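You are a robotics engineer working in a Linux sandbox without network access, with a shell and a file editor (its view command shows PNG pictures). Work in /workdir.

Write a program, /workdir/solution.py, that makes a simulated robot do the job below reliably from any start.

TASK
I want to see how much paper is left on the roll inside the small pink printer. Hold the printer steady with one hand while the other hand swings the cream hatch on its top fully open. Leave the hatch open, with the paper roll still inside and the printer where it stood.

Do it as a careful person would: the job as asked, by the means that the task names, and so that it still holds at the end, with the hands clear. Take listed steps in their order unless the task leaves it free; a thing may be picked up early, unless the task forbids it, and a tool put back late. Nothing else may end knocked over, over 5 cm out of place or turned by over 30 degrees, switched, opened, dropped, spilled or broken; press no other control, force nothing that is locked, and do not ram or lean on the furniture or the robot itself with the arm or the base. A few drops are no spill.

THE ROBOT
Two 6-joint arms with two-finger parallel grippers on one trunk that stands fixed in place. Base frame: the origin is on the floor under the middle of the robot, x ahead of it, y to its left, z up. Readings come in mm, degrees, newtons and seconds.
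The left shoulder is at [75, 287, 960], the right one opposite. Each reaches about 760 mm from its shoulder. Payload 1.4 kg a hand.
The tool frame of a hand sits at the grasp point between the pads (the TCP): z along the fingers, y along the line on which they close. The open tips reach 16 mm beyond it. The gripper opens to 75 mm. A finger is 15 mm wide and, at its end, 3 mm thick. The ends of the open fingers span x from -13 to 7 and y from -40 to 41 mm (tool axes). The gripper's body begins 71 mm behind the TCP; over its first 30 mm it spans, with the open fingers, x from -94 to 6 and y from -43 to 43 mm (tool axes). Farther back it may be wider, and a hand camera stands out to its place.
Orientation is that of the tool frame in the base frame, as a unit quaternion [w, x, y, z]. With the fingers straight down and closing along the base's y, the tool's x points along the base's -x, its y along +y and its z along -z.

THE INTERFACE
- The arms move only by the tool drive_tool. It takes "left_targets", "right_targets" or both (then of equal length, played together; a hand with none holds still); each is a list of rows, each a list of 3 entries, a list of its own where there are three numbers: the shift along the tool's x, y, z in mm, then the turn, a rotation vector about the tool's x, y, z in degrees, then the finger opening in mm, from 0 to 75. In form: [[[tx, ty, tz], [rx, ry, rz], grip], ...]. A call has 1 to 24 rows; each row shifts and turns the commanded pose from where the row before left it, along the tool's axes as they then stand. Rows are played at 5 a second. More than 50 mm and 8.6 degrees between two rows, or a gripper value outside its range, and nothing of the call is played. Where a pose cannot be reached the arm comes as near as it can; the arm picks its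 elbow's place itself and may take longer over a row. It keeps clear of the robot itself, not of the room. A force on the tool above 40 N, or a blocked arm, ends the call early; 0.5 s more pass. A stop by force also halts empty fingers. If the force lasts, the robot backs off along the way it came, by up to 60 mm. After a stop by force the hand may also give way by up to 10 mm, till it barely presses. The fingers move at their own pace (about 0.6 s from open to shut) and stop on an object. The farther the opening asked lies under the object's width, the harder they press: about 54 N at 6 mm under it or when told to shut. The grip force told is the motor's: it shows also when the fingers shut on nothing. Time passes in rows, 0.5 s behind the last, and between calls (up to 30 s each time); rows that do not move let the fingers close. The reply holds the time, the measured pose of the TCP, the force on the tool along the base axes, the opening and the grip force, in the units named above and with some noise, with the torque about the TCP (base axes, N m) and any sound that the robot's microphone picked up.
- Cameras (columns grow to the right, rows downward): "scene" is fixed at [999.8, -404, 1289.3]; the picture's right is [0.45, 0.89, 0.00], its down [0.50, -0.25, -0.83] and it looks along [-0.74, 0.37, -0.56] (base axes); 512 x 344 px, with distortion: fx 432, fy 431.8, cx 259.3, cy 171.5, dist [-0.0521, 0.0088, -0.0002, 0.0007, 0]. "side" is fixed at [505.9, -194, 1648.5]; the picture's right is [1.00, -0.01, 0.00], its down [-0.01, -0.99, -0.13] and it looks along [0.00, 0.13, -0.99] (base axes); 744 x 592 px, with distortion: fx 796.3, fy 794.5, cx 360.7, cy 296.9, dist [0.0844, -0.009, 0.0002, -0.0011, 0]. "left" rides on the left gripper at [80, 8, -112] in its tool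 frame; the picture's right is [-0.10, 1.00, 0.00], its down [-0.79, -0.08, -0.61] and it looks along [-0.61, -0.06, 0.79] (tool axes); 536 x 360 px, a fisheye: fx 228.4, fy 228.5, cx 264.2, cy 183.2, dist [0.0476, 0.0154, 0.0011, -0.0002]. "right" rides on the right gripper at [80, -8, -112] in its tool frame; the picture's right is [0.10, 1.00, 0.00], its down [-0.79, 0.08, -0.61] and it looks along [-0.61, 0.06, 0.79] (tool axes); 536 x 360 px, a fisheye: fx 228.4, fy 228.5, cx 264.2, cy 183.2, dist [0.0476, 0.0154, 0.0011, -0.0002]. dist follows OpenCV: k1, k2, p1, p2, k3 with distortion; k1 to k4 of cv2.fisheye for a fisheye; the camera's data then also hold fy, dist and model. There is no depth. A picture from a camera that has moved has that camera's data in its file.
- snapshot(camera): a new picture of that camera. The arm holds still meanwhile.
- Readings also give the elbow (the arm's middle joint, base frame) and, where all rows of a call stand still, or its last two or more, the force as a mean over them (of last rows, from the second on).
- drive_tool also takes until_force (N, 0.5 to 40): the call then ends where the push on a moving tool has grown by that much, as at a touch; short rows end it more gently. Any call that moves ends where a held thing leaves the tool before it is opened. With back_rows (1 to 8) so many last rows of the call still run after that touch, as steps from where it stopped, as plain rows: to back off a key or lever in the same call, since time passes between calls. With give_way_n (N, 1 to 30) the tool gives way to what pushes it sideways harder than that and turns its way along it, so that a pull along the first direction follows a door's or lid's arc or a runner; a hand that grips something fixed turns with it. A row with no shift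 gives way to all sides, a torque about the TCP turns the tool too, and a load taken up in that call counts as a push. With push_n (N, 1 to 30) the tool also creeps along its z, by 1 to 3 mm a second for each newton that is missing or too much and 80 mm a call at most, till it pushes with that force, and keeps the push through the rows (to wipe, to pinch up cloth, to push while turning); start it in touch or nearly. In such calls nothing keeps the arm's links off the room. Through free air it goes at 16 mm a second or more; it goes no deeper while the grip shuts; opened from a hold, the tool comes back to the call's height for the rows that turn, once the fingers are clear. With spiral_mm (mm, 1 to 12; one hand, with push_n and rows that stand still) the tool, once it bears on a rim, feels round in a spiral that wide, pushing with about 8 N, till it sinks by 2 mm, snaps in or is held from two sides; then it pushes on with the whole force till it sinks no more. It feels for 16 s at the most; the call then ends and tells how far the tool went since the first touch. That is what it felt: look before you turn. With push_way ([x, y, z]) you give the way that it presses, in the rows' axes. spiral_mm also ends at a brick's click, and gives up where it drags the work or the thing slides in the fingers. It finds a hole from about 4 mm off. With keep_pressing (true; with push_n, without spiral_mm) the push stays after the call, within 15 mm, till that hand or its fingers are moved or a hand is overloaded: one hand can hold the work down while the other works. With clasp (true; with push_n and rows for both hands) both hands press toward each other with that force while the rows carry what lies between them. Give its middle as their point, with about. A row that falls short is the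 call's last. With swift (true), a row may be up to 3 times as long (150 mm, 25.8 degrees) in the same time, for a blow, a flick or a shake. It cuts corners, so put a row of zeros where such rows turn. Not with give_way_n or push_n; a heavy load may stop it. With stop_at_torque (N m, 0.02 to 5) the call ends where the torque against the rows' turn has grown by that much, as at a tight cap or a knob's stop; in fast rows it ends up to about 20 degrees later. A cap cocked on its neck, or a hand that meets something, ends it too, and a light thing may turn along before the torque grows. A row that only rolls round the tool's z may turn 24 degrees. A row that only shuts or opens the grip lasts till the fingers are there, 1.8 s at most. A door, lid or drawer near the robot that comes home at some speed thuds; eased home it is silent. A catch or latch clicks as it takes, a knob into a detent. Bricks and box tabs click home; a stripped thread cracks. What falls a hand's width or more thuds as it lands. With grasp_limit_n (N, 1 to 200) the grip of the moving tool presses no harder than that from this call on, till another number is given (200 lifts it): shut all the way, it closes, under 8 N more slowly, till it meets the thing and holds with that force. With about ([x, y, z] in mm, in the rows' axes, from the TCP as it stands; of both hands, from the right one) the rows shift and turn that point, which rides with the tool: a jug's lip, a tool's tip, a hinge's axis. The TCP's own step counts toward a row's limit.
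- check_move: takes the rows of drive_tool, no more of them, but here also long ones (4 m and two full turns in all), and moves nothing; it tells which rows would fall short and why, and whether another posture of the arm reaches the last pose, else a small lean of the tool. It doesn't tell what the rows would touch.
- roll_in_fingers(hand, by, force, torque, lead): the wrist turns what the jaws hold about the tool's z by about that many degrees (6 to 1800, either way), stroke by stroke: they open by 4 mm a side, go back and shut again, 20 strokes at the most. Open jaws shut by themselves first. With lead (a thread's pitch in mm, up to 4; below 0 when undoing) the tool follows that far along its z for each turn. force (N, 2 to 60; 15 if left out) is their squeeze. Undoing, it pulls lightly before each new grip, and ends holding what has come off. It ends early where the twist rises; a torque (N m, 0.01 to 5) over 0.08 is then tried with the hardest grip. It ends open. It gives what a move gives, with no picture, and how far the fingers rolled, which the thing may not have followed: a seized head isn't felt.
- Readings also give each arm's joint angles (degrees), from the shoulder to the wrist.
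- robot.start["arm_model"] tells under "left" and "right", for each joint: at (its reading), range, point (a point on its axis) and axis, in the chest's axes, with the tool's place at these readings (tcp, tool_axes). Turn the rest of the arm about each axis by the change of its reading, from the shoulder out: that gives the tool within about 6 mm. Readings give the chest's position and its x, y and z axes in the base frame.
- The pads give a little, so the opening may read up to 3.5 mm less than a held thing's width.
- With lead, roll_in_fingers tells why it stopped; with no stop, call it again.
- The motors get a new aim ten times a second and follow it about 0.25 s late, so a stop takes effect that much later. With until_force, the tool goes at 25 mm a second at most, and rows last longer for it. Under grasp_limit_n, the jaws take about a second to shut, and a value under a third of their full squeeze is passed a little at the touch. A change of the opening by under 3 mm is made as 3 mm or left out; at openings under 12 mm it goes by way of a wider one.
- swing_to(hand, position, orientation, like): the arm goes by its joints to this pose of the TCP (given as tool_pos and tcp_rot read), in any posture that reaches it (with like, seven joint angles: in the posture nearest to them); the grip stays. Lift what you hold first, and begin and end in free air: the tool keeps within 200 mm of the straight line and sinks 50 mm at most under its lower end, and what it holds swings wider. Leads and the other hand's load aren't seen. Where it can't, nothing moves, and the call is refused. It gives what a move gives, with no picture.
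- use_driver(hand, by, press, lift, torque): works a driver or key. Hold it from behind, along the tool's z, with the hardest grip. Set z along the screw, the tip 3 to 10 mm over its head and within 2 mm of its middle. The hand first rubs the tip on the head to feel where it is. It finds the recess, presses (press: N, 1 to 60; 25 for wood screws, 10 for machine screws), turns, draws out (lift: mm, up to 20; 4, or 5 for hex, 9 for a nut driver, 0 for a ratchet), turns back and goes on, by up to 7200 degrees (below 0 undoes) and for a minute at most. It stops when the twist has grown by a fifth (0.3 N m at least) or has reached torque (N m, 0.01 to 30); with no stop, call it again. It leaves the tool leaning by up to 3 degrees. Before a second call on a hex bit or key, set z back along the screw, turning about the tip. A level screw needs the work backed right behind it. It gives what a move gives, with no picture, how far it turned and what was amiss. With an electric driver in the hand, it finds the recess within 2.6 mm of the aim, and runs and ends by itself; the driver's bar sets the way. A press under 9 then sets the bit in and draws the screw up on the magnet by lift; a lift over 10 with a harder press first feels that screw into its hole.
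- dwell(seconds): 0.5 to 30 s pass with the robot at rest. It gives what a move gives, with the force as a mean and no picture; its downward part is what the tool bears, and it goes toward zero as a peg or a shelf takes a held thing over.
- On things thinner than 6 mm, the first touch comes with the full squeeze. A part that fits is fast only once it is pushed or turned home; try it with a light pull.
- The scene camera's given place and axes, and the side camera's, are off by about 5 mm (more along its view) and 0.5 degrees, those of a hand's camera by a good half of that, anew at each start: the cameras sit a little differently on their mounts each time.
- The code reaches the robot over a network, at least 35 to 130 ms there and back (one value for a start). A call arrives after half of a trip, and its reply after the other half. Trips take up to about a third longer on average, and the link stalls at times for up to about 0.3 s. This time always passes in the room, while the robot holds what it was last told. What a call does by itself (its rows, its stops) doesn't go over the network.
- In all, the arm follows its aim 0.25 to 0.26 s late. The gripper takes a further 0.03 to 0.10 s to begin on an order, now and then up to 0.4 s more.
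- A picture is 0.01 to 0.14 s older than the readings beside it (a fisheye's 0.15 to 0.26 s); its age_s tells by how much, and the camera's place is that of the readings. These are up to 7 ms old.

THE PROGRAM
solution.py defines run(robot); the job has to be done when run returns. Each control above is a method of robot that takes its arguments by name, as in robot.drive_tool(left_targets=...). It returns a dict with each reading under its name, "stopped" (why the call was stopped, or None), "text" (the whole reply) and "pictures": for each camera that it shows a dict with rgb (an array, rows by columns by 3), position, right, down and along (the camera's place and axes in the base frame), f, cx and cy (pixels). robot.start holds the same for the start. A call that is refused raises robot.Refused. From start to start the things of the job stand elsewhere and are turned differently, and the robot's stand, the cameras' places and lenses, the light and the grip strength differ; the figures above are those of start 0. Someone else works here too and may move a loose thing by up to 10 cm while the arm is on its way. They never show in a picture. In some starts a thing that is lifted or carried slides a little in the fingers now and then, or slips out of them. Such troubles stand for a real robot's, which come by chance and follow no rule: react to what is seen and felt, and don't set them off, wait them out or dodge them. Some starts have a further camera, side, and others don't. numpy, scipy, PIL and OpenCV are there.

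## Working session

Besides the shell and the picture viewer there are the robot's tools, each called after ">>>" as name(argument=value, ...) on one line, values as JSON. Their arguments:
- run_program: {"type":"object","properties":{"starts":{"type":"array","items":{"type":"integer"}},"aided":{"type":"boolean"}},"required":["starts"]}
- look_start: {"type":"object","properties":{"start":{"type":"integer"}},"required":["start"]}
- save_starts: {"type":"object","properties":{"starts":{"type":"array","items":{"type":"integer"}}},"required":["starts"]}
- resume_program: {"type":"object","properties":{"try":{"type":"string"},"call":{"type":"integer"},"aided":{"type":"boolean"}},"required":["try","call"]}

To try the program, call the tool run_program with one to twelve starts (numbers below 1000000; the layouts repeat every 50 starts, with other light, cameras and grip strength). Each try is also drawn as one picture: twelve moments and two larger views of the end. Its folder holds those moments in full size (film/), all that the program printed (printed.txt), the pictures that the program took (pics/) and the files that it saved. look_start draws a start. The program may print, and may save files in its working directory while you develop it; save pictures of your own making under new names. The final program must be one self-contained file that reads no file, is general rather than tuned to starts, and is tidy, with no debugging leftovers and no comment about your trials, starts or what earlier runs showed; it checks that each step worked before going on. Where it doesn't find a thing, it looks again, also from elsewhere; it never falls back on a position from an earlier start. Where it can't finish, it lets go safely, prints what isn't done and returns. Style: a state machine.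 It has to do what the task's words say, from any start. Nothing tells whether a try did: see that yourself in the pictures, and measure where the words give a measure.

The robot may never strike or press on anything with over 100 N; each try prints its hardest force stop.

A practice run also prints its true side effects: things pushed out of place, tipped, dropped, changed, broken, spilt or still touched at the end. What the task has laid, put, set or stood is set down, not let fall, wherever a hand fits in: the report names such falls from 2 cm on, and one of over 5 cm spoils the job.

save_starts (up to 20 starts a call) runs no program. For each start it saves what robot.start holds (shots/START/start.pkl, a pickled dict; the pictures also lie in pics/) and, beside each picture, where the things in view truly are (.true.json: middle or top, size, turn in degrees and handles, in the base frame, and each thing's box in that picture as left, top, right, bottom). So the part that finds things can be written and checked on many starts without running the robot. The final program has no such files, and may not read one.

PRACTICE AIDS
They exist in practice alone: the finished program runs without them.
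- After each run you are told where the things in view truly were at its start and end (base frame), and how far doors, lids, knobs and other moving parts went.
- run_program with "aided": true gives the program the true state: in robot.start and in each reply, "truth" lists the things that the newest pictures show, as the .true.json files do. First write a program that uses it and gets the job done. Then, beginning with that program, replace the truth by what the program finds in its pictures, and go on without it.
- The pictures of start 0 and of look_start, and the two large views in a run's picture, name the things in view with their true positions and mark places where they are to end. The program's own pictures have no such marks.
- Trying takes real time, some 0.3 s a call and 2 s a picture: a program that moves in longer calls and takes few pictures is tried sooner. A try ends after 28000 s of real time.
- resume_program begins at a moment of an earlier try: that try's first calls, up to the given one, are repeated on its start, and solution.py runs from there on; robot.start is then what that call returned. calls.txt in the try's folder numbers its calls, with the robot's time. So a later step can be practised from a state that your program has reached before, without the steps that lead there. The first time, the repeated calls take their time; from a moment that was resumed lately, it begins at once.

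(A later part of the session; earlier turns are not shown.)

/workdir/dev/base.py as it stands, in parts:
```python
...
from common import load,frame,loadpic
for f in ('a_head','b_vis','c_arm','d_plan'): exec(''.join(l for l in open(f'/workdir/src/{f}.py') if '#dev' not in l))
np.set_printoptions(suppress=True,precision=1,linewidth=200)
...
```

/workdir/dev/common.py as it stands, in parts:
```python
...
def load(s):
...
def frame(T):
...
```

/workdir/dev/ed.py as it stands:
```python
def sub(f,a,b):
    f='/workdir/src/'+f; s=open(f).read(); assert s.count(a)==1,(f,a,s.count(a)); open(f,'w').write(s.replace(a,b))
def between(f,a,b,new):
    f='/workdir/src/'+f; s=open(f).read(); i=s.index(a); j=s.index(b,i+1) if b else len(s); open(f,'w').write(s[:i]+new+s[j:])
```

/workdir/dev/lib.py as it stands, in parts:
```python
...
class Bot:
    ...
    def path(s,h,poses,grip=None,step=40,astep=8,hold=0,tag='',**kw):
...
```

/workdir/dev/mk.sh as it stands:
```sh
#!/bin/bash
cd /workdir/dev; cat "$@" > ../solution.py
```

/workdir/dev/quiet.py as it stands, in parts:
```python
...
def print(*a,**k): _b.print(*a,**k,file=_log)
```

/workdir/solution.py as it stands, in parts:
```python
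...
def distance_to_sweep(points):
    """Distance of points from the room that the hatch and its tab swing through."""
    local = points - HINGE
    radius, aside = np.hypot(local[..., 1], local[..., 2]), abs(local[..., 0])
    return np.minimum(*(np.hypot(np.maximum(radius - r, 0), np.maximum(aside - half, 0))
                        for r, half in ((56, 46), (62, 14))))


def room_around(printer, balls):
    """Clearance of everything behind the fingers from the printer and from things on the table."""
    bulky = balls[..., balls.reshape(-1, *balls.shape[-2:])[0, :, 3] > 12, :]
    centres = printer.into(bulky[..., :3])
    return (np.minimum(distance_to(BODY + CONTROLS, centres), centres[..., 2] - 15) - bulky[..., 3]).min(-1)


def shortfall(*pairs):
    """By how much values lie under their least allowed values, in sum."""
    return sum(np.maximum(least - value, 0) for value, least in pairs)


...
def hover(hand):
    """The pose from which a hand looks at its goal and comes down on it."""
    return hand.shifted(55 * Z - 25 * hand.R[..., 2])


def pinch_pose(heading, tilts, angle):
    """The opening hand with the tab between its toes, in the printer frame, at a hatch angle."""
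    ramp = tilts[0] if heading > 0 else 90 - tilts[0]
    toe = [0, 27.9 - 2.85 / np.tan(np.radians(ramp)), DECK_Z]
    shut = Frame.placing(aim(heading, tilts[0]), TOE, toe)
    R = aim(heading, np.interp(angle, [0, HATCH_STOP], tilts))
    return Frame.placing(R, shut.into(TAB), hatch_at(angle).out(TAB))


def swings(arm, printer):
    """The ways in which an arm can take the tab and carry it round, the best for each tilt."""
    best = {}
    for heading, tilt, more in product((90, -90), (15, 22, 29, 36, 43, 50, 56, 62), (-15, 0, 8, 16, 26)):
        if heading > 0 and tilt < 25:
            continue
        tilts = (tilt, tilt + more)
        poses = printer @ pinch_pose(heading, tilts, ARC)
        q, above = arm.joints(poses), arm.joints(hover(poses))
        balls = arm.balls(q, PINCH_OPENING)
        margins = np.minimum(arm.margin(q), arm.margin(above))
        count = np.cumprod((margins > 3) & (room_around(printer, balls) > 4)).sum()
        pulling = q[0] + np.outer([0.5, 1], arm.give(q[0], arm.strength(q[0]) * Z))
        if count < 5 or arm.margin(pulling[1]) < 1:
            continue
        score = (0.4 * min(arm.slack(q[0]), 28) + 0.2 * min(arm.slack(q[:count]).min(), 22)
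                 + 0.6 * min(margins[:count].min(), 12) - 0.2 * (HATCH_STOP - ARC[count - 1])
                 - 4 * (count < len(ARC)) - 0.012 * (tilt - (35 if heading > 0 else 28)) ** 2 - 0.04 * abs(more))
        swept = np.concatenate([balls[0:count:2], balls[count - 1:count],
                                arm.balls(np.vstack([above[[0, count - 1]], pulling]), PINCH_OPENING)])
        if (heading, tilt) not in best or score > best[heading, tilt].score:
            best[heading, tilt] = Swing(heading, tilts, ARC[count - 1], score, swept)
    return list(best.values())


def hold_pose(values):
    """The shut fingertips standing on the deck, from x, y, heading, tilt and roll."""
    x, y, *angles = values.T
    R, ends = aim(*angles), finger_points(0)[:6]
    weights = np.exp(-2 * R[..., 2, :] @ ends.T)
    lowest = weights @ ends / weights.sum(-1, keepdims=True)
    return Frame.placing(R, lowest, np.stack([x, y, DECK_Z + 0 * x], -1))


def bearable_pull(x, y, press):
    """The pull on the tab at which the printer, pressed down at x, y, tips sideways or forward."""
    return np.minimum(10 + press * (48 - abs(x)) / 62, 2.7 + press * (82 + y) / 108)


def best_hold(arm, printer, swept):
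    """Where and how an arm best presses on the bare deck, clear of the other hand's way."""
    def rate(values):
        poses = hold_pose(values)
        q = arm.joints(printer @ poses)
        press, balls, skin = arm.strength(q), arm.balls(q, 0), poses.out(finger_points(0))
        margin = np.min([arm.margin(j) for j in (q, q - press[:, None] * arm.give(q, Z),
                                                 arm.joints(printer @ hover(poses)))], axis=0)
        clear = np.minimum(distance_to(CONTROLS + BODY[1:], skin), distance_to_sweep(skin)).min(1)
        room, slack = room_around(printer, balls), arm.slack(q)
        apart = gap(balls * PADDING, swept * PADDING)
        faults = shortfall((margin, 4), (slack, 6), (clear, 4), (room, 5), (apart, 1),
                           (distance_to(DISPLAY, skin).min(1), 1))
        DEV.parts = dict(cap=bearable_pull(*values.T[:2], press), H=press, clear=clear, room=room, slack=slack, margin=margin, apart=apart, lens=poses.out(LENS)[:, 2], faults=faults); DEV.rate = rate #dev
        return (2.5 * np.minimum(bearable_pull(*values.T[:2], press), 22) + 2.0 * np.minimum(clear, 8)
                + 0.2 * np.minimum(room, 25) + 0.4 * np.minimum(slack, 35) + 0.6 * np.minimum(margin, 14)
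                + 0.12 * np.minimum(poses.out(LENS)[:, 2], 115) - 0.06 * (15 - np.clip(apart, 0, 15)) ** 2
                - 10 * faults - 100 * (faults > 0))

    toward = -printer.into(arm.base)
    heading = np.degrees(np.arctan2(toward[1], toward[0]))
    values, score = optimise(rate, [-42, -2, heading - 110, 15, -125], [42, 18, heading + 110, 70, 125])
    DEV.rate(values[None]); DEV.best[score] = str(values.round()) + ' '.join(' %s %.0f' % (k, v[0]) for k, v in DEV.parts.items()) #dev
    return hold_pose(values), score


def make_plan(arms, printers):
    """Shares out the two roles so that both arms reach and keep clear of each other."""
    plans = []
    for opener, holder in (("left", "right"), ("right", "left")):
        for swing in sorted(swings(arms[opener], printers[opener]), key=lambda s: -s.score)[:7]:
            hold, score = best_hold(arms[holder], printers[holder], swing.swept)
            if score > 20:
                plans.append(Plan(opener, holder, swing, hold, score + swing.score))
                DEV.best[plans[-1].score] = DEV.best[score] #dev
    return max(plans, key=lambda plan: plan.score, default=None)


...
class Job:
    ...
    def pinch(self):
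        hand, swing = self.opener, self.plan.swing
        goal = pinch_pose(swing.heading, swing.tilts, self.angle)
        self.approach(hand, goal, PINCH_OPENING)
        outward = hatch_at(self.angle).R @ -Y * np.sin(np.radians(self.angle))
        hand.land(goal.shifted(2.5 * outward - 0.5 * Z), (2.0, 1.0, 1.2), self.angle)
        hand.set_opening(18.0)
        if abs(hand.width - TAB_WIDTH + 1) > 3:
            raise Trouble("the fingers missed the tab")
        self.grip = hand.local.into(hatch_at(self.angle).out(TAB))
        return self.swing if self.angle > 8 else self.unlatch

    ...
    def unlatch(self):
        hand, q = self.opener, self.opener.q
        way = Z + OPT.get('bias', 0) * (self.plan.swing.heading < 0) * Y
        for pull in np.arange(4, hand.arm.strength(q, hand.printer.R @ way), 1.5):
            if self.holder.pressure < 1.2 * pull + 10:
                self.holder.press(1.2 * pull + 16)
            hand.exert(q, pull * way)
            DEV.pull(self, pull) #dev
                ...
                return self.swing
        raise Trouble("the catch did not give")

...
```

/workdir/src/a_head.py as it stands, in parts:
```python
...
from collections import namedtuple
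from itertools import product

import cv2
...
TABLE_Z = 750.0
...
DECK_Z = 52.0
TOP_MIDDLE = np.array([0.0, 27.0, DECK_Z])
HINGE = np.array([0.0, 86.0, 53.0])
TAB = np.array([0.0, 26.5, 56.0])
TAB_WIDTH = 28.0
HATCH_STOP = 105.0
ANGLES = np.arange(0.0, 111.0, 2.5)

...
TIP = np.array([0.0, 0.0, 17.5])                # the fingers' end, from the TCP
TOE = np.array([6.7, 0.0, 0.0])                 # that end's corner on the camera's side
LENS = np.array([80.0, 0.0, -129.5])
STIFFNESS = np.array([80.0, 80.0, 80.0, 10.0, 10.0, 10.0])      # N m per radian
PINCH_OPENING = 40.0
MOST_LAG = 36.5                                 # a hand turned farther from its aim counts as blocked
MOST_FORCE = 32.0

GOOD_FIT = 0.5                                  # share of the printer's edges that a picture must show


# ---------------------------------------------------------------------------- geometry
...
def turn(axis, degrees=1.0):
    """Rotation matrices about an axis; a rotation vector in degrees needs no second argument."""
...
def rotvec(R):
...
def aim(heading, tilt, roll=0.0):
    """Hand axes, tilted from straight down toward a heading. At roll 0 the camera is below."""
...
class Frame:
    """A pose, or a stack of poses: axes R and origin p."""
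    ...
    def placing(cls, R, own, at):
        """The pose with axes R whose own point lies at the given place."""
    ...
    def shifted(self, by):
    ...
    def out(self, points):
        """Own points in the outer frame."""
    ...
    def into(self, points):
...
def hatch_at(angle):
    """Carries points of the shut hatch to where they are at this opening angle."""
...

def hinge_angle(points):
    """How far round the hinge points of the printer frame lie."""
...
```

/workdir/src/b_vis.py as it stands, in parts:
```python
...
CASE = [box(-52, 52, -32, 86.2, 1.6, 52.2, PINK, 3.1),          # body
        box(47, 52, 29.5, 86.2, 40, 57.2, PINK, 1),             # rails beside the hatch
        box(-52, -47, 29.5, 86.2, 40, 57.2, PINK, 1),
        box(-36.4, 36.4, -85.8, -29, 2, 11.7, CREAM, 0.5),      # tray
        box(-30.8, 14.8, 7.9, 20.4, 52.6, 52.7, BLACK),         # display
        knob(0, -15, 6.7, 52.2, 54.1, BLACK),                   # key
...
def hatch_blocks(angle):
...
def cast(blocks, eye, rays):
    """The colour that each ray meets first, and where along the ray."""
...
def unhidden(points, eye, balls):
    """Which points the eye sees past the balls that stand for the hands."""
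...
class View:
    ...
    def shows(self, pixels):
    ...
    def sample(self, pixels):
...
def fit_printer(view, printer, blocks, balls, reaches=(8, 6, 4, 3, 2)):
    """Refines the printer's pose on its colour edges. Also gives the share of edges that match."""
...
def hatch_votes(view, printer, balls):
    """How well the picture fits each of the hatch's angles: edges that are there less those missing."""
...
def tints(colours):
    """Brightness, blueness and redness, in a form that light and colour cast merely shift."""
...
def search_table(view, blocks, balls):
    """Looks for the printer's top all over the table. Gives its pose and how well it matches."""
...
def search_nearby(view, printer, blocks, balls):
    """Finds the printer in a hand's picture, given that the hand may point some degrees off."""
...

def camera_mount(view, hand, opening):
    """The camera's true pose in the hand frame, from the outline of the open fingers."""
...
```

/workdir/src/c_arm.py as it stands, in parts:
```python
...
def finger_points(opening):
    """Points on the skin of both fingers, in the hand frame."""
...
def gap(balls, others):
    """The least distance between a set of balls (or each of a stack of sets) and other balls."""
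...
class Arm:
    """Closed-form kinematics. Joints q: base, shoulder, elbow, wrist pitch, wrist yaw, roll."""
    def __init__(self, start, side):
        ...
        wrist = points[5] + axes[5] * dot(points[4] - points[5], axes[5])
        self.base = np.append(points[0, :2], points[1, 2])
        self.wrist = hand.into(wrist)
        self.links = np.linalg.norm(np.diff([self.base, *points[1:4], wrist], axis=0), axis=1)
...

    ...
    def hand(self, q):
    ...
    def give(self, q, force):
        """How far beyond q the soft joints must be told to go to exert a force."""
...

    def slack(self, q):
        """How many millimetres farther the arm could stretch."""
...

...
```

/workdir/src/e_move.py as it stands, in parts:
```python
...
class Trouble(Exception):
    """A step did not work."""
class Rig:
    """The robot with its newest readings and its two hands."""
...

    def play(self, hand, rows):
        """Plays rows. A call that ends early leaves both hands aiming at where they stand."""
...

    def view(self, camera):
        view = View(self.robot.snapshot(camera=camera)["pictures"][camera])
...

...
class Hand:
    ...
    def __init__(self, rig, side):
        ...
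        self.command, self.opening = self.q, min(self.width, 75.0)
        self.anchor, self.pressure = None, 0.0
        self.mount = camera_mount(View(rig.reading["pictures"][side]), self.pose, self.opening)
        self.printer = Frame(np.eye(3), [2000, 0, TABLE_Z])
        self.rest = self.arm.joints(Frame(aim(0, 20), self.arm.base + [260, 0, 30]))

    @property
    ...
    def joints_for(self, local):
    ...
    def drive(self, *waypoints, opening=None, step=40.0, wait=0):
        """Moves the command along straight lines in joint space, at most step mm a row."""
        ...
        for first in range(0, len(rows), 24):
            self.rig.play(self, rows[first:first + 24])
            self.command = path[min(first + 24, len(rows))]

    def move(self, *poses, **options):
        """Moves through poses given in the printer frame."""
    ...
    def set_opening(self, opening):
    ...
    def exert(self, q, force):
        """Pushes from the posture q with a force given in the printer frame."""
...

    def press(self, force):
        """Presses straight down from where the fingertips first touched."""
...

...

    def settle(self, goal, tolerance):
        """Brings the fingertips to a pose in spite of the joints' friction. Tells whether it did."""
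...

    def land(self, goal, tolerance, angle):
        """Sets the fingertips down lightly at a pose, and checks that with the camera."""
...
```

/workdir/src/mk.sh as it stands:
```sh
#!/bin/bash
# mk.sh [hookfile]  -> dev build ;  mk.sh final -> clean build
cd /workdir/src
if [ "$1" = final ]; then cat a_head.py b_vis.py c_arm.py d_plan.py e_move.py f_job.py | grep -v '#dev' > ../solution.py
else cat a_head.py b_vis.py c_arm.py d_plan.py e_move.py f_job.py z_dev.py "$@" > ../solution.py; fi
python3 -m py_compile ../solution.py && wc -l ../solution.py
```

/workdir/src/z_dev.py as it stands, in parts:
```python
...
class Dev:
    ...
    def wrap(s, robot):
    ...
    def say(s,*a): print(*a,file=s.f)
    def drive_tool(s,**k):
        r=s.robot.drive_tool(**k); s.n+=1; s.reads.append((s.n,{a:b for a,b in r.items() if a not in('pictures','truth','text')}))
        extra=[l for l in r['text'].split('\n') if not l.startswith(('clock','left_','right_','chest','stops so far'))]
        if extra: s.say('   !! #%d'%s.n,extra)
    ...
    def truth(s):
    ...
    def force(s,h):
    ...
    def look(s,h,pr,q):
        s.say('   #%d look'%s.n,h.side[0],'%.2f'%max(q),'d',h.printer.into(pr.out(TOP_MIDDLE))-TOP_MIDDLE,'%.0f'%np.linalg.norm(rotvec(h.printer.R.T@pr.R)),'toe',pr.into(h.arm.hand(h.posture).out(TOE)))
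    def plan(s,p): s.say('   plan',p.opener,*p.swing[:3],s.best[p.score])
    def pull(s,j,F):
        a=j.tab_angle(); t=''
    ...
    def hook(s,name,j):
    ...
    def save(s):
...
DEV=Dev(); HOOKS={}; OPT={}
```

View /workdir/dev/t.png

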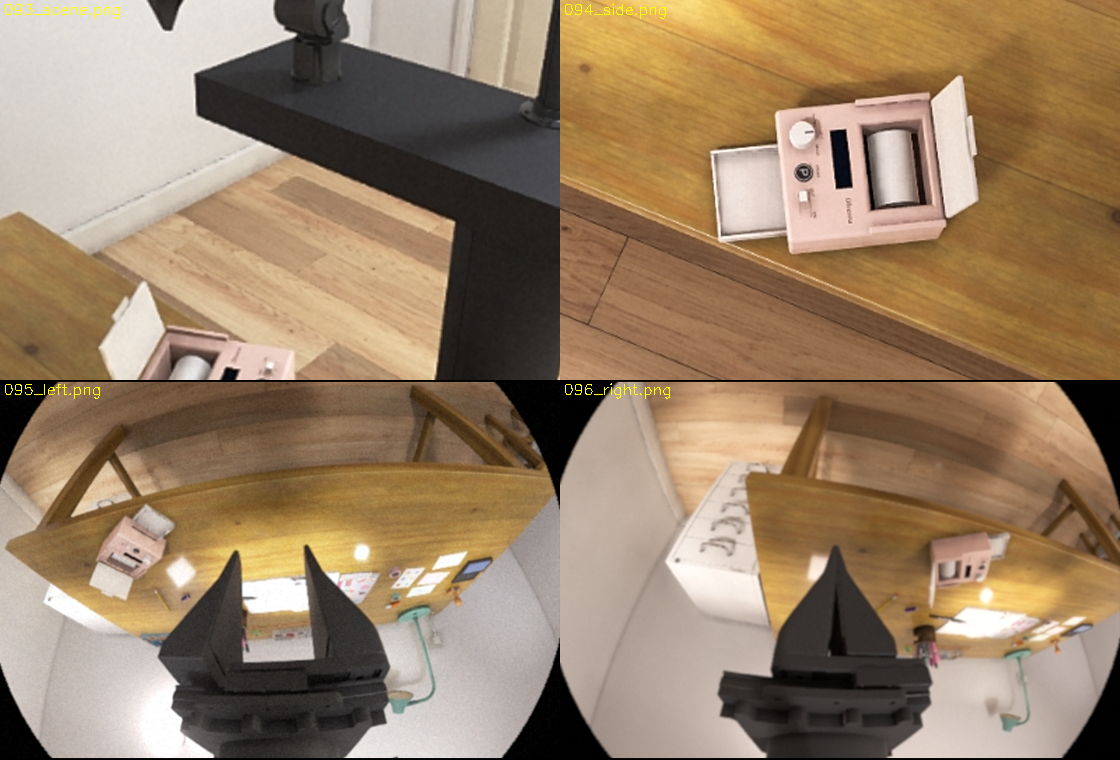

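```bash
cd /workdir/src; cp -r ../src ../src_bak1; cat > d_plan.py <<'EOF'
# ---------------------------------------------------------------------------- planning

# A way to move the hatch: pose(angle) is the hand's pose, swept are the balls that it passes through.
Way = namedtuple("Way", "name pinched pose end score swept")
Plan = namedtuple("Plan", "opener holder way hold score")

BODY = [(-52, 52, -32, 86, 0, 52), (-52, 52, 29, 86, 0, 57), (-36, 36, -86, -32, 0, 12)]
CONTROLS = [(-37, -19, -18, -8, 52, 63), (-33, -23, -22, -4, 52, 63),       # dial
            (-7, 7, -22, -8, 52, 55), (14, 34, -21, -12, 52, 58)]           # key, switch
DISPLAY = (-31, 15, 8, 20, 52, 53)
HATCH = [(-46, 46, 30, 86, 53.7, 57), (-14, 14, 24, 30, 55, 57)]
PADDING = np.array([1, 1, 1, 1.2])


def distance_to(boxes, points):
    boxes = np.reshape(boxes, (-1, 3, 2))
    beyond = abs(points[..., None, :] - boxes.mean(2)) - np.ptp(boxes, axis=2) / 2
    return np.linalg.norm(np.maximum(beyond, 0), axis=-1).min(-1)


def distance_to_sweep(points):
    """Distance of points from the room that the hatch and its tab swing through."""
    local = points - HINGE
    radius, aside = np.hypot(local[..., 1], local[..., 2]), abs(local[..., 0])
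    return np.minimum(*(np.hypot(np.maximum(radius - r, 0), np.maximum(aside - half, 0))
                        for r, half in ((56, 46), (62, 14))))


def room_around(printer, balls, angle=0.0):
    """Clearance of everything behind the fingers from the printer and from things on the table."""
    bulky = balls[..., balls.reshape(-1, *balls.shape[-2:])[0, :, 3] > 12, :]
    centres = printer.into(bulky[..., :3])
    distance = np.minimum(distance_to(BODY + CONTROLS, centres), centres[..., 2] - 15)
    if angle > 0:
        distance = np.minimum(distance, distance_to(HATCH, hatch_at(angle).into(centres)))
    return (distance - bulky[..., 3]).min(-1)


def shortfall(*pairs):
    """By how much values lie under their least allowed values, in sum."""
    return sum(np.maximum(least - value, 0) for value, least in pairs)


def optimise(rate, low, high):
    """Climbs from the best of many random numbers; rate gives their merit and their shortfall.

    Returns the best numbers and their score, which is minus infinity where they still fall short.
    """
    def score(values):
        merit, short = rate(values.reshape(-1, len(low)))
        return (merit - 10 * short).reshape(values.shape[:-1])

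    random, span = np.random.default_rng(0), np.subtract(high, low)
    values = random.uniform(low, high, (1500, len(low)))
    best = values[np.argsort(-score(values))[:26]]
    for spread in 0.12 * 0.88 ** np.arange(24):
        values = np.clip([best, *random.normal(best, spread * span, (7, *best.shape))], low, high)
        scores = score(values)
        kept = np.argsort(-scores.max(0))[:-1]
        best = values[scores.argmax(0)[kept], kept]
    return best[0], (scores.max() if rate(best[:1])[1][0] < 3 else -np.inf)


def hover(hand):
    """The pose from which a hand looks at its goal and comes down on it."""
    return hand.shifted(55 * Z - 25 * hand.R[..., 2])


def touching(R, normal, point):
    """The shut fingertips, with axes R, standing on a point of a surface."""
    ends = finger_points(0)[:6]
    weights = np.exp(-2 * (normal @ R) @ ends.T)
    return Frame.placing(R, weights @ ends / weights.sum(-1, keepdims=True), point)


def pinch_pose(heading, tilts, angle):
    """The opening hand with the tab between its toes, in the printer frame, at a hatch angle."""
    ramp = tilts[0] if heading > 0 else 90 - tilts[0]
    toe = [0, 27.9 - 2.85 / np.tan(np.radians(ramp)), DECK_Z]
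    shut = Frame.placing(aim(heading, tilts[0]), TOE, toe)
    R = aim(heading, np.interp(angle, [0, HATCH_STOP], tilts))
    return Frame.placing(R, shut.into(TAB), hatch_at(angle).out(TAB))


def pinches(arm, printer, angle):
    """The ways in which an arm can take the tab and carry it round, the best for each tilt."""
    best, arc = {}, np.linspace(angle, HATCH_STOP, 8)
    for heading, tilt, more in product((90, -90), (15, 22, 29, 36, 43, 50, 56, 62), (-15, 0, 8, 16, 26)):
        if heading > 0 and tilt < 25:
            continue
        name, pose = (arm.side, heading, tilt), partial(pinch_pose, heading, (tilt, tilt + more))
        q, above = arm.joints(printer @ pose(arc)), arm.joints(printer @ hover(pose(arc)))
        balls, strength = arm.balls(q, PINCH_OPENING), arm.strength(q[0])
        margins = np.minimum(arm.margin(q), arm.margin(above))
        count = np.cumprod((margins > 3) & (room_around(printer, balls) > 4)).sum()
        pulling = q[0] + np.outer([0.5, 1], arm.give(q[0], strength * (angle == 0) * Z))
        if count < 5 or arm.margin(pulling[1]) < 1:
            continue
        score = (0.4 * min(arm.slack(q[0]), 28) + 0.2 * min(arm.slack(q[:count]).min(), 22)
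                 + 0.6 * min(margins[:count].min(), 12) + min(strength, 25) - 4 * (count < len(arc))
                 - 0.2 * (HATCH_STOP - arc[count - 1]) - 0.012 * (tilt - (35 if heading > 0 else 28)) ** 2
                 - 0.04 * abs(more))
        swept = np.concatenate([balls[0:count:2], balls[count - 1:count],
                                arm.balls(np.vstack([above[[0, count - 1]], pulling]), PINCH_OPENING)])
        if name not in best or score > best[name].score:
            best[name] = Way(name, True, pose, arc[count - 1], score, swept)
    return list(best.values())


def nudge_pose(values, angle):
    """The shut fingertips against the inner face of the hatch, from x, heading, tilt and roll."""
    (x, *angles), hatch = values.T, hatch_at(angle)
    return touching(aim(*angles), -hatch.R[:, 2], hatch.out(INNER_FACE) + np.multiply.outer(x, X))


def nudges(arm, printer, angle):
    """The best way, if there is one, for an arm to push on a hatch that already stands well open."""
    def joints(values):
        start = nudge_pose(values, angle - RUN_UP)
        return np.array([arm.joints(printer @ pose) for pose in (hover(start), start, nudge_pose(values, HATCH_STOP))])

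    def rate(values):
        q, hatch, skin = joints(values), hatch_at(angle), finger_points(0)
        start = nudge_pose(values, angle - RUN_UP)
        descent = np.linspace(start.out(skin), start.shifted(30 * Z).out(skin), 4)
        passing = distance_to(HATCH, hatch.into(descent)).min((0, 2))
        clear = distance_to(HATCH, hatch.into(nudge_pose(values, angle).out(skin[skin[:, 2] < -15]))).min(1)
        room = room_around(printer, arm.balls(q, 0), angle).min(0)
        margin, slack = arm.margin(q).min(0), arm.slack(q).min(0)
        merit = (0.5 * np.minimum(slack, 30) + 0.6 * np.minimum(margin, 12) + np.minimum(clear, 8)
                 + np.minimum(passing, 12) + 0.3 * np.minimum(room, 25) - 0.1 * abs(values[:, 0])
                 + 0.04 * np.minimum(start.out(LENS)[:, 2], 180))
        return 10 + merit, shortfall((margin, 4), (slack, 6), (clear, 2), (passing, 9), (room, 8))

    if angle < 60:
        return []
    values, score = optimise(rate, [-34, -30, 10, -180], [34, 210, 70, 180])
    way = Way((arm.side, "nudge"), False, partial(nudge_pose, values), HATCH_STOP, score, arm.balls(joints(values), 0))
    return [way] if np.isfinite(score) else []


def hold_pose(values):
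    """The shut fingertips standing on the deck, from x, y, heading, tilt and roll."""
    x, y, *angles = values.T
    return touching(aim(*angles), Z, np.stack([x, y, DECK_Z + 0 * x], -1))


def bearable_pull(x, y, press):
    """The pull on the tab at which the printer, pressed down at x, y, tips sideways or forward."""
    return np.minimum(10 + press * (48 - abs(x)) / 62, 2.7 + press * (82 + y) / 108)


def best_hold(arm, printer, angle, swept):
    """Where and how an arm best presses on the bare deck, clear of the other hand's way."""
    def rate(values):
        poses = hold_pose(values)
        q = arm.joints(printer @ poses)
        press, balls, skin = arm.strength(q), arm.balls(q, 0), poses.out(finger_points(0))
        margin = np.min([arm.margin(j) for j in (q, q - press[:, None] * arm.give(q, Z),
                                                 arm.joints(printer @ hover(poses)))], axis=0)
        clear = np.minimum(distance_to(CONTROLS + BODY[1:], skin), distance_to_sweep(skin)).min(1)
        room, slack = room_around(printer, balls, angle), arm.slack(q)
        apart = gap(balls * PADDING, swept * PADDING)
        merit = (4 * np.minimum(bearable_pull(*values.T[:2], press), 20 if angle == 0 else 14)
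                 + 2 * np.minimum(clear, 8) + 0.2 * np.minimum(room, 25) + 0.4 * np.minimum(slack, 35)
                 + 0.6 * np.minimum(margin, 14) + 0.08 * np.minimum(poses.out(LENS)[:, 2], 115)
                 - 0.06 * (15 - np.clip(apart, 0, 15)) ** 2)
        DEV.parts = dict(cap=bearable_pull(*values.T[:2], press), H=press, clear=clear, room=room, slack=slack, margin=margin, apart=apart, lens=poses.out(LENS)[:, 2]) #dev
        return merit, shortfall((margin, 4), (slack, 6), (clear, 5), (room, 5), (apart, 1),
                                (distance_to(DISPLAY, skin).min(1), 1))

    toward = -printer.into(arm.base)
    heading = np.degrees(np.arctan2(toward[1], toward[0]))
    values, score = optimise(rate, [-42, -2, heading - 110, 15, -125], [42, 18, heading + 110, 70, 125])
    DEV.best[score] = str(values.round()) + ' '.join(' %s %.0f' % (k, v[0]) for k, v in DEV.parts.items()) #dev
    return hold_pose(values), score


def make_plan(hands, angle, failed):
    """Shares out the two roles so that both arms reach and keep clear of each other."""
    plans = []
    for opener, holder in permutations(hands):
        ways = pinches(opener.arm, opener.printer, angle) + nudges(opener.arm, opener.printer, angle)
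        ways = [way._replace(score=way.score - 15 * failed.count(way.name)) for way in ways]
        for way in sorted(ways, key=lambda w: -w.score)[:7]:
            hold, score = best_hold(holder.arm, holder.printer, angle, way.swept)
            if np.isfinite(score):
                plans.append(Plan(opener, holder, way, hold, score + way.score))
                DEV.best[plans[-1].score] = DEV.best[score] #dev
    return max(plans, key=lambda plan: plan.score, default=None)


EOF
python3 - <<'EOF'
import sys; sys.path.insert(0,'/workdir/dev')
from ed import *
sub('a_head.py','from itertools import product\n','from functools import partial\nfrom itertools import permutations, product\n')
sub('a_head.py','TAB_WIDTH = 28.0\n','TAB_WIDTH = 28.0\nINNER_FACE = np.array([0.0, 42.0, 53.7])        # where fingertips push the opened hatch on\n')
sub('a_head.py','PINCH_OPENING = 40.0\n','PINCH_OPENING = 40.0\nRUN_UP = 22.0                                   # degrees before the hatch at which a nudge begins\n')
sub('c_arm.py','        self.base = np.append(points[0, :2], points[1, 2])\n','        self.side, self.base = side, np.append(points[0, :2], points[1, 2])\n')
EOF
cd ../dev; cat > tplan.py <<'EOF'
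import sys,time,os
from types import SimpleNamespace as NS
from common import load,frame
for f in ('a_head','c_arm','d_plan','z_dev'): exec(open(f'/workdir/src/{f}.py').read())
np.set_printoptions(precision=0)
st,_=load(0); arms=[Arm(st,h) for h in ('left','right')]; A=float(os.environ.get('A',0))
for s in list(map(int,sys.argv[1:])) or range(35):
    if s<35: o,P=frame(load(s)[1]); pr=Frame(P,o); name=s
    else:
        g=np.random.default_rng(s); v=g.uniform([425,-190,0],[630,190,360]); pr=Frame(turn(Z,v[2]),[v[0],v[1],750]); name='%d%s'%(s,v)
    t=time.time(); p=make_plan([NS(arm=a,printer=pr) for a in arms],A,[]); t=time.time()-t
    if p is None: print(name,None); continue
    w=p.way; arm=p.opener.arm; q0=np.array([arm.joints(pr@w.pose(a)) for a in (A,w.end)])
    hv=gap(arm.balls(arm.joints(pr@hover(w.pose(A))),40),p.holder.arm.balls(p.holder.arm.joints(pr@p.hold),0))
    print(' '.join(' '.join(map(str,(name,arm.side[0],*w.pose.args,int(w.end),'sl',int(arm.slack(q0).min()),'S',int(arm.strength(q0[0])),'hv',int(hv),DEV.best[p.score],'%.0fs'%t))).replace('.','').replace('clear','c').replace('room','r').replace('slack','s').replace('margin','m').replace('apart','a').split()),flush=True)
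EOF
export OMP_NUM_THREADS=1; (python3 tplan.py $(seq 0 17) > /tmp/p1.txt &  python3 tplan.py $(seq 18 34) > /tmp/p2.txt; wait); cat /tmp/p1.txt /tmp/p2.txt
```

```text
0 r 90 (36, 52) 105 sl 26 S 31 hv 55 [-33 9 40 69 -81] cap 16 H 26 c 8 r 27 s 37 m 33 a 8 lens 91 7s
1 l 90 (62, 78) 90 sl 20 S 22 hv 37 [ 32 11 -199 67 -95] cap 17 H 28 c 8 r 20 s 187 m 43 a 2 lens 111 2s
2 r 90 (36, 62) 105 sl 38 S 32 hv 45 [ 29 3 143 63 81] cap 20 H 32 c 8 r 26 s 40 m 33 a 8 lens 103 9s
3 r -90 (43, 43) 105 sl 31 S 24 hv 61 [ 29 9 -173 68 -86] cap 20 H 32 c 8 r 27 s 74 m 31 a 7 lens 99 8s
4 l -90 (56, 56) 105 sl 22 S 24 hv 52 [ 2 7 56 48 71] cap 29 H 32 c 6 r 23 s 50 m 43 a 11 lens 122 3s
5 r -90 (36, 36) 105 sl 31 S 27 hv 46 [ 26 4 -192 62 -45] cap 20 H 29 c 8 r 27 s 84 m 39 a 9 lens 69 6s
6 r -90 (43, 43) 105 sl 119 S 32 hv 40 [ 18 10 145 51 -62] cap 21 H 23 c 8 r 25 s 152 m 65 a 5 lens 109 10s
7 r -90 (36, 36) 105 sl 131 S 30 hv 41 [ 22 7 -197 59 -51] cap 20 H 24 c 8 r 24 s 204 m 50 a 5 lens 81 6s
8 l 90 (36, 62) 105 sl 42 S 32 hv 53 [ 28 8 -153 68 -83] cap 20 H 32 c 8 r 25 s 200 m 37 a 7 lens 95 12s
9 r 90 (50, 76) 90 sl 18 S 22 hv 34 [-35 7 35 57 -76] cap 14 H 20 c 8 r 34 s 246 m 14 a 6 lens 110 3s
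10 l 90 (29, 37) 105 sl 55 S 32 hv 29 [ 18 11 171 68 -55] cap 20 H 21 c 8 r 19 s 243 m 30 a 1 lens 63 6s
11 r 90 (36, 44) 105 sl 48 S 30 hv 39 [-35 6 29 56 -76] cap 14 H 20 c 8 r 37 s 214 m 15 a 9 lens 111 5s
12 r -90 (36, 36) 105 sl 71 S 28 hv 47 [ 27 4 -183 65 -44] cap 20 H 30 c 8 r 24 s 166 m 38 a 9 lens 62 12s
13 r -90 (43, 43) 105 sl 101 S 27 hv 41 [ 20 7 -198 55 -52] cap 20 H 23 c 8 r 26 s 48 m 44 a 7 lens 92 6s
14 r 90 (36, 44) 105 sl 28 S 30 hv 49 [-35 13 15 61 97] cap 16 H 30 c 6 r 28 s 223 m 45 a 6 lens 126 5s
15 l 90 (50, 66) 105 sl 18 S 30 hv 41 [ 29 5 129 70 72] cap 19 H 28 c 9 r 19 s 9 m 15 a 3 lens 77 6s
16 r -90 (56, 56) 105 sl 34 S 21 hv 39 [ 28 9 -156 57 -80] cap 20 H 31 c 8 r 28 s 109 m 42 a 8 lens 114 9s
17 l 90 (29, 45) 105 sl 27 S 32 hv 31 [ 19 11 -187 68 -57] cap 20 H 21 c 8 r 20 s 122 m 54 a 2 lens 66 5s
18 l 90 (36, 62) 105 sl 22 S 26 hv 43 [ 24 3 159 62 87] cap 18 H 20 c 7 r 25 s 85 m 42 a 5 lens 111 4s
19 r 90 (29, 29) 105 sl 52 S 32 hv 41 [-33 9 36 57 -81] cap 15 H 19 c 8 r 32 s 201 m 32 a 7 lens 115 6s
20 r -90 (50, 50) 105 sl 38 S 30 hv 55 [ 28 7 -155 70 -86] cap 20 H 32 c 8 r 23 s 47 m 20 a 7 lens 93 10s
21 r 90 (36, 62) 105 sl 23 S 32 hv 50 [ 29 4 137 67 80] cap 20 H 32 c 8 r 22 s 38 m 28 a 8 lens 94 9s
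22 l -90 (29, 29) 105 sl 100 S 32 hv 48 [-33 10 48 56 -70] cap 15 H 21 c 8 r 30 s 224 m 14 a 6 lens 106 6s
23 l 90 (29, 45) 105 sl 56 S 32 hv 41 [ 28 10 -162 59 -83] cap 20 H 32 c 8 r 30 s 124 m 40 a 6 lens 113 11s
24 l 90 (36, 36) 105 sl 23 S 32 hv 54 [ 29 1 158 67 83] cap 20 H 32 c 8 r 29 s 132 m 33 a 9 lens 98 11s
25 l 90 (29, 45) 105 sl 23 S 32 hv 28 [ 20 9 -185 67 -55] cap 20 H 21 c 8 r 21 s 222 m 35 a 2 lens 65 6s
26 l 90 (43, 69) 105 sl 23 S 25 hv 53 [ 27 1 159 68 85] cap 20 H 30 c 8 r 26 s 167 m 37 a 7 lens 96 9s
27 l -90 (62, 70) 105 sl 18 S 27 hv 44 [28 8 66 39 75] cap 20 H 32 c 8 r 30 s 167 m 59 a 7 lens 143 7s
28 l -90 (36, 36) 105 sl 138 S 29 hv 66 [-34 12 12 66 98] cap 17 H 32 c 6 r 20 s 166 m 34 a 5 lens 118 12s
29 r -90 (29, 29) 105 sl 99 S 32 hv 36 [ 28 9 -153 56 -79] cap 20 H 32 c 8 r 28 s 138 m 42 a 7 lens 114 13s
30 r -90 (43, 43) 105 sl 40 S 32 hv 43 [ 20 8 161 56 -54] cap 19 H 19 c 8 r 24 s 34 m 36 a 5 lens 90 5s
31 r -90 (36, 36) 105 sl 51 S 32 hv 46 [ 26 2 157 55 84] cap 20 H 29 c 8 r 30 s 194 m 51 a 7 lens 122 11s
32 l 90 (29, 37) 105 sl 51 S 32 hv 31 [ 24 6 -196 69 -52] cap 20 H 26 c 6 r 20 s 264 m 32 a 7 lens 58 6s
33 l -90 (43, 43) 105 sl 29 S 24 hv 38 [20 9 32 58 66] cap 25 H 32 c 5 r 10 s 37 m 37 a 3 lens 97 4s
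34 l -90 (50, 50) 105 sl 167 S 25 hv 62 [-8 7 69 67 52] cap 29 H 32 c 5 r 20 s 52 m 23 a 8 lens 62 6s
```

```bash
cd /workdir/src; python3 - <<'EOF'
import sys; sys.path.insert(0,'/workdir/dev')
from ed import *
between('d_plan.py','        apart = gap(balls * PADDING','        DEV.parts','''        apart, lens = gap(balls * PADDING, swept * PADDING), poses.out(LENS)[:, 2]
        merit = (3.5 * np.minimum(bearable_pull(*values.T[:2], press), 20 if angle == 0 else 14)
                 + 2 * np.minimum(clear, 8) + 0.2 * np.minimum(room, 25) + 0.4 * np.minimum(slack, 35)
                 + 0.6 * np.minimum(margin, 14) + np.interp(lens, [40, 90, 115], [-15, 0, 2])
                 - 0.08 * (15 - np.clip(apart, 0, 15)) ** 2)
''')
sub('a_head.py','HINGE = np.array','CORNERS = np.array([[x, y, DECK_Z] for x in (-52, 52) for y in (-32, 86)])\nHINGE = np.array')
sub('a_head.py','''def hinge_angle(points):''','''def shift_between(printer, other):
    """How far two poses of the printer lie apart, at the corner where they differ most."""
    return np.linalg.norm(printer.out(CORNERS) - other.out(CORNERS), axis=1).max()


def hinge_angle(points):''')
sub('a_head.py','''must show
''','''must show
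MOST_ROUNDS = 7
''')
sub('b_vis.py','''def camera_mount(view''','''def refit(view, printer, angle, balls, search=False):
    """The printer's pose in a picture that shows it near the given one, and how well it matches."""
    blocks = CASE + hatch_blocks(angle)
    fits = [fit_printer(view, printer, blocks, balls)]
    if view.fisheye and (search or fits[0][1] < 0.7):
        fits.append(search_nearby(view, printer, blocks, balls))
    return max(fits, key=lambda fit: fit[1])


def shows_roll(view, printer, angle, balls):
    """Whether the picture shows something whiter than the pink deck in the open well."""
    roll, deck = (np.linspace([-20, y, z], [20, y, z], 9) for y, z in ((54, 40), (1, DECK_Z)))
    eye = printer.into(view.pose.p)
    mouth = roll + (eye - roll) * 14 / (eye[2] - 40)
    inside = (abs(mouth[:, :2] - [0, 56]) < [43, 23]).all(1)
    redness = []
    for points in (roll[inside], deck):
        pixels = view.pixels(view.pose.into(printer.out(points)))
        seen = view.shows(pixels) & unhidden(points, eye, balls) & (cast(hatch_blocks(angle), eye, points - eye)[1] > 1)
        if seen.sum() < 3:
            return False
        redness.append(np.median(tints(view.sample(pixels[None, seen]))[..., 2]))
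    return redness[0] < redness[1] - 0.035


def camera_mount(view''')
sub('c_arm.py','''    def slack(self, q):''','''    def within_limits(self, q):
        q = np.clip(q, self.middle - self.travel + 1, self.middle + self.travel - 1)
        return np.r_[q[:2], max(q[2], 7), q[3:]]

    def slack(self, q):''')

between('e_move.py','    def play(self, hand, rows):','    def view(self','''    def play(self, hand, control, **arguments):
        """Calls a control that moves a hand. A call that ends early leaves both aiming at where they stand."""
        before = {other: other.q for other in self.hands.values()}
        try:
            self.reading = control(**arguments)
        except self.robot.Refused as refusal:
            raise Trouble(f"a move was refused: {refusal}") from refusal
        reason = self.reading["stopped"] or next((key for key in self.reading if "out of reach" in key), None)
        if reason:
            if hand.anchor is None:
                before[hand] = hand.q
            for other in self.hands.values() if self.reading["stopped"] else [hand]:
                other.command, other.anchor, other.aim_known = before[other], None, False
            raise Trouble(f"a move of the {hand.side} arm ended early: {reason}")

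''')
sub('e_move.py','        self.anchor, self.pressure = None, 0.0\n        self.mount','        self.anchor, self.aim_known = None, True\n        self.mount')
sub('e_move.py','''        self.rest = self.arm.joints(Frame(aim(0, 20), self.arm.base + [260, 0, 30]))
''','''        inward = -np.sign(self.arm.base[1])
        self.lookouts = [self.arm.joints(Frame(aim(0, tilt), self.arm.base + [x, inward * y, 30]))
                         for x, y, tilt in ((260, 0, 20), (400, 150, 30), (420, -60, 35))]
        self.rest = self.lookouts[0]
''')
sub('e_move.py','''            self.rig.play(self, rows[first:first + 24])
''','''            self.rig.play(self, self.rig.robot.drive_tool, **{self.side + "_targets": rows[first:first + 24]})
''')
between('e_move.py','    def press(self, force):','    def settle(self','''    def press(self):
        """Presses straight down from where the fingertips stand."""
        self.anchor = self.q
        for share in (0.5, 1.0):
            self.exert(self.anchor, -share * self.arm.strength(self.anchor) * Z)

    def relax(self):
        """Takes all load off the hand."""
        self.drive(self.arm.within_limits(self.posture), step=25.0)
        self.anchor = None

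    def has_tab(self):
        return abs(self.width - TAB_WIDTH + 1) < 3

    def let_go(self):
        """If the hand is down at the printer, unloads it, frees the tab and lifts the hand clear."""
        if self.pose.p[2] < TABLE_Z + 140:
            self.relax()
            if 0 < self.opening < PINCH_OPENING:
                self.set_opening(PINCH_OPENING)
            way_up = (self.pose.shifted(15 * Z), hover(self.pose))
            self.drive(*(self.arm.within_limits(self.arm.joints(pose)) for pose in way_up), step=15.0)

    def realign(self):
        """After a move that ended early, makes the robot's aim agree with the command again."""
        if not self.aim_known:
            pose = self.arm.hand(self.command)
            self.aim_known = True
            self.rig.play(self, self.rig.robot.swing_to, hand=self.side, position=pose.out(-TIP).tolist(),
                          orientation=np.roll(Rotation.from_matrix(pose.R).as_quat(), 1).tolist(),
                          like=list(self.rig.reading[self.side + "_joint angles"]))

    def look(self, angle, search=False):
        """Corrects this hand's pose of the printer with its camera. Tells whether it saw it."""
        printer, quality = refit(self.rig.view(self.side), self.printer, angle, self.rig.balls(), search)
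        DEV.look(self, printer, quality) #dev
        if quality > GOOD_FIT:
            self.printer = printer
        return quality > GOOD_FIT

''')
sub('z_dev.py',"'%.2f'%max(q)","'%.2f'%q")
sub('z_dev.py',"('clock','left_','right_',","('clock','left_','right_','left joints','right joints',")
between('z_dev.py','    def plan(s,p)','    def pull(','''    def plan(s,p): p and s.say('   plan',p.opener.side,*p.way.pose.args,p.way.end,s.best[p.score])
''')
EOF
cat > f_job.py <<'EOF'
# ---------------------------------------------------------------------------- the job

class Job:
    """The state machine. Each state is a method that returns the next one:

    withdraw -> survey -> choose -> hold -> pinch -> unlatch -> swing -> withdraw
                  |                   '---> nudge ---------------------> withdraw
                  '-> report

    A state that fails raises Trouble, which leads to withdraw and so to a fresh survey.
    """

    def __init__(self, robot):
        self.rig = Rig(robot)
        self.hands = self.opener, self.holder = list(self.rig.hands.values())
        self.printer = self.home = self.way = self.grip = None
        self.angle, self.felt_stop, self.touched = 0.0, False, False
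        self.rounds, self.failed, self.sights = 0, [], []

    def run(self):
        state, troubles = self.withdraw, 0
        while state:
            DEV.say('STATE', state.__name__) #dev
            DEV.hook(state.__name__, self) #dev
            try:
                state = state()
            except Trouble as trouble:
                print(f"Step {state.__name__} failed: {trouble}.")
                DEV.say('TROUBLE', trouble) #dev
                troubles += 1
                state = self.withdraw if troubles < MOST_ROUNDS + 4 else self.report

    # ---- states

    def withdraw(self):
        """Lets go, with the opening hand first, and takes both hands out of the way."""
        for hand in (self.opener, self.holder):
            hand.let_go()
            self.travel(hand, hand.rest)
        for hand in self.hands:
            hand.realign()
        return self.survey

    def survey(self):
        """Finds the printer, from other places if need be, and reads how far its hatch is open."""
        for lookouts in zip(*(hand.lookouts for hand in self.hands)):
            for hand, lookout in zip(self.hands, lookouts):
                self.travel(hand, lookout)
            if self.look_around():
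                break
        else:
            raise Trouble("no camera shows the printer")
        for hand in self.hands:
            self.travel(hand, hand.rest)
        votes = sum(hatch_votes(*sight) for sight in self.sights)
        angle = np.average(ANGLES, weights=np.exp((votes - votes.max()) / 3))
        self.angle = 0.0 if angle < 6 else min(angle, HATCH_STOP)
        DEV.say('   angle %.1f' % angle, self.felt_stop, DEV.truth()) #dev
        if not self.touched:
            self.home = self.printer
        return self.report if self.fully_open() or self.rounds == MOST_ROUNDS else self.choose

    def choose(self):
        """Decides which hand holds, which one opens, and how."""
        self.rounds += 1
        plan = make_plan(self.hands, self.angle, self.failed)
        DEV.plan(plan) #dev
        if plan is None:
            print("The arms do not both reach the printer.")
            return self.report
        self.opener, self.holder, self.way, self.foothold = plan[:4]
        self.failed.append(self.way.name)
        self.sights, self.felt_stop = [], False
        return self.hold

    def hold(self):
        """Pins the printer to the table."""
        self.approach(self.holder, self.foothold, 0.0)
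        self.touched = True
        self.holder.land(self.foothold, (1.5, 1.5, 1.2), self.angle)
        self.holder.press()
        self.holder.look(self.angle)
        if np.linalg.norm(self.holder.printer.into(self.holder.arm.hand(self.holder.anchor).p) - self.foothold.p) > 8:
            raise Trouble("the holding fingers slid")
        return self.pinch if self.way.pinched else self.nudge

    def pinch(self):
        """Takes the hatch's tab by its sides."""
        hand, goal = self.opener, self.way.pose(self.angle)
        self.approach(hand, goal, PINCH_OPENING)
        outward = hatch_at(self.angle).R @ -Y * np.sin(np.radians(self.angle))
        hand.land(goal.shifted(2.5 * outward - 0.5 * Z), (2.0, 1.0, 1.2), self.angle)
        hand.set_opening(18.0)
        if not hand.has_tab():
            raise Trouble("the fingers missed the tab")
        self.grip = hand.local.into(hatch_at(self.angle).out(TAB))
        return self.swing if self.angle > 0 else self.unlatch

    def unlatch(self):
        """Pulls the tab up, harder and harder, till the catch gives; the printer must stay down."""
        hand, q, held = self.opener, self.opener.q, self.holder.printer
        way = Z + 0.25 * (hand.local.R[1, 2] < 0) * Y
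        for pull in np.arange(4, hand.arm.strength(q, hand.printer.R @ way), 1.5):
            hand.exert(q, pull * way)
            DEV.pull(self, pull) #dev
            if self.tab_angle() > 5 and self.holder.look(0.0) and shift_between(held, self.holder.printer) > 7:
                hand.drive(q, step=10.0)
                raise Trouble("the printer lifted")
            if not hand.has_tab():
                raise Trouble("the tab slipped out of the fingers")
            if self.tab_angle() > 18:
                return self.swing
        hand.drive(q, step=15.0)
        raise Trouble("the catch did not give")

    def swing(self):
        """Leads the tab round the hinge, pushing harder where it stalls, till it goes no farther."""
        hand, end, push = self.opener, self.way.end, 4.0
        hand.relax()
        while push < 10:
            angle, tab = self.tab_angle(), hand.local.out(self.grip)
            if not hand.has_tab() or angle > HATCH_STOP + 15:
                raise Trouble("the tab slipped out of the fingers")
            self.angle = np.clip(angle, 0, HATCH_STOP)
            lead = np.clip(end - 8 - angle, 6, 25)
            ahead = Frame.placing(self.way.pose(angle + lead).R, self.grip, hatch_at(lead).out(tab))
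            q = hand.arm.joints(hand.printer @ ahead)
            q = q + hand.arm.give(q, push * hand.printer.R @ hatch_at(angle + lead).R @ Z)
            if hand.arm.margin(q) < 1 or end < min(angle, HATCH_STOP):
                return self.withdraw
            hand.drive(q, step=8.0)
            DEV.pull(self, -push) #dev
            if self.tab_angle() - angle < 3:
                push += 2.5
        self.felt_stop = self.angle > HATCH_STOP - 4
        return self.withdraw

    def nudge(self):
        """Pushes a hatch that already stands well open on to its stop."""
        hand, start = self.opener, self.way.pose(self.angle - RUN_UP)
        self.approach(hand, start, 0.0)
        for angle in np.linspace(self.angle - RUN_UP, HATCH_STOP, int((HATCH_STOP - self.angle) / 12) + 3):
            hand.settle(self.way.pose(angle), 3.0)
            DEV.say('   nudge', angle, DEV.force(hand)) #dev
        hand.exert(hand.q, 6.0 * hatch_at(HATCH_STOP).R @ Z)
        self.felt_stop = hinge_angle(hand.local.p) > hinge_angle(self.way.pose(HATCH_STOP - 4).p)
        self.angle = HATCH_STOP
        hand.move(start, step=10.0)
        return self.withdraw

    def report(self):
        """Says whether the job is done, and what is not."""
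        if not self.sights:
            print("Not done: the hatch was not seen open.")
        elif not self.fully_open():
            print(f"Not done: the hatch stands at {self.angle:.0f} of {HATCH_STOP:.0f} degrees.")
        elif shift_between(self.home, self.printer) > 40:
            print("Not done: the hatch is open, but the printer is not where it stood.")
        elif not any(shows_roll(view, printer, self.angle, balls) for view, printer, balls in self.sights):
            print("Not confirmed: the hatch is open, but no camera shows the roll inside.")
        else:
            print("Done: the hatch is fully open, the roll is inside and the printer is where it stood.")

    # ---- helpers

    def fully_open(self):
        return self.angle > HATCH_STOP - (6 if self.felt_stop else 2.5)

    def tab_angle(self):
        return hinge_angle(self.opener.local.out(self.grip)) - hinge_angle(TAB)

    def look_around(self):
        """Seeks the printer with every camera, the fixed ones first. Tells whether any shows it."""
        self.sights = []
        for camera in [*self.rig.fixed_cameras, *self.rig.hands]:
            view, quality = self.rig.view(camera), 0.0
            if self.printer:
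                printer, quality = refit(view, self.printer, self.angle, self.rig.balls(), search=True)
            if quality < GOOD_FIT and not self.sights:
                printer, quality = search_table(view, CASE + hatch_blocks(self.angle), np.zeros((0, 4)))
            DEV.say('   sight', camera, '%.2f' % quality, printer.out(TOP_MIDDLE), rotvec(printer.R)) #dev
            if quality < GOOD_FIT:
                continue
            if not self.sights:
                self.printer = printer
                for hand in self.hands:
                    if shift_between(hand.printer, printer) > (60 if view.fisheye else 25):
                        hand.printer = printer
            self.sights.append((view, printer, self.rig.balls()))
        return bool(self.sights)

    def travel(self, hand, q):
        """Takes an arm through free air, by the route that keeps best clear of printer, table and other arm."""
        if np.allclose(hand.command, q):
            return
        other = next(h for h in self.hands if h is not hand).balls()
        lifted = [hand.arm.joints(hand.arm.hand(j).shifted(70 * Z)) for j in (hand.command, q)]
        routes = []
        for via in ([], lifted[1:], lifted[:1], lifted, [hand.rest], [lifted[0], hand.rest, lifted[1]]):
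            stops = [hand.command, *via, q]
            path = np.vstack([np.linspace(a, b, 25) for a, b in zip(stops, stops[1:])])
            balls = hand.balls(path)
            near = np.minimum(distance_to(BODY + CONTROLS, balls[..., :3]), balls[..., 2] - 25)
            if self.touched or self.angle > 0:
                near = np.minimum(near, distance_to_sweep(balls[..., :3]))
            clear = np.minimum((near - balls[..., 3]).min(1), gap(balls, other))
            if hand.arm.margin(path[1:]).min() > 0 and clear.min() > min(clear[0], clear[-1], 2) - 2:
                routes.append((min(clear.min(), 25) - len(via), stops[1:]))
        DEV.say('   routes', [round(r[0]) for r in routes]) #dev
        if not routes:
            raise Trouble(f"there is no free way for the {hand.side} arm")
        hand.drive(*max(routes, key=lambda route: route[0])[1])

    def approach(self, hand, goal, opening):
        """Brings the fingertips to just above a pose, and looks on the way whether the printer is still there."""
        hand.opening, expected = opening, hand.printer
        self.travel(hand, hand.joints_for(hover(goal)))
        for height in (35, 18, None):
            if not hand.look(self.angle, search=True) or shift_between(expected, hand.printer) > 40:
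                raise Trouble("the printer is not where it was seen")
            if height:
                hand.move(goal.shifted(height * Z), step=20.0)


def run(robot):
    robot = DEV.wrap(robot) #dev
    return DEV.run(Job(robot)) #dev
    Job(robot).run()
EOF
cat >> z_dev.py <<'EOF'
def _run(job):
    DEV.job=job
    try: job.run()
    except Exception:
        import traceback; DEV.say(traceback.format_exc()); print('CRASH')
    DEV.save()
DEV.run=_run
EOF
echo "" > x3.py; ./mk.sh x3.py; grep -n "joint angles" -r /workdir/dev/*.py | head -3
```

```text
1244 ../solution.py
/workdir/dev/fing.py:25:        q=np.array(r['right_joint angles'])[[0,1,3,4,5,6]]; p,R,_,_=K.fk(q); pp,RR=pose(r,'right'); print(q,p-pp,rv(R@RR.T))
/workdir/dev/stiff.py:12:                qc=C[h].solve(*cmd[h])[0]; q=np.array(r[h+'_joint angles'])[[0,1,3,4,5,6]]
/workdir/dev/stiff2.py:9:        qc=C.solve(*cmd[h])[0]; q=np.array(r[h+'_joint angles'])[[0,1,3,4,5,6]]
```

```bash
cd /workdir/src; python3 - <<'EOF'
import sys; sys.path.insert(0,'/workdir/dev')
from ed import *
sub('f_job.py','min(clear[0], clear[-1], 2) - 2','min(clear[0], 2) - 2')
EOF
./mk.sh x3.py
```

```text
1244 ../solution.py
```

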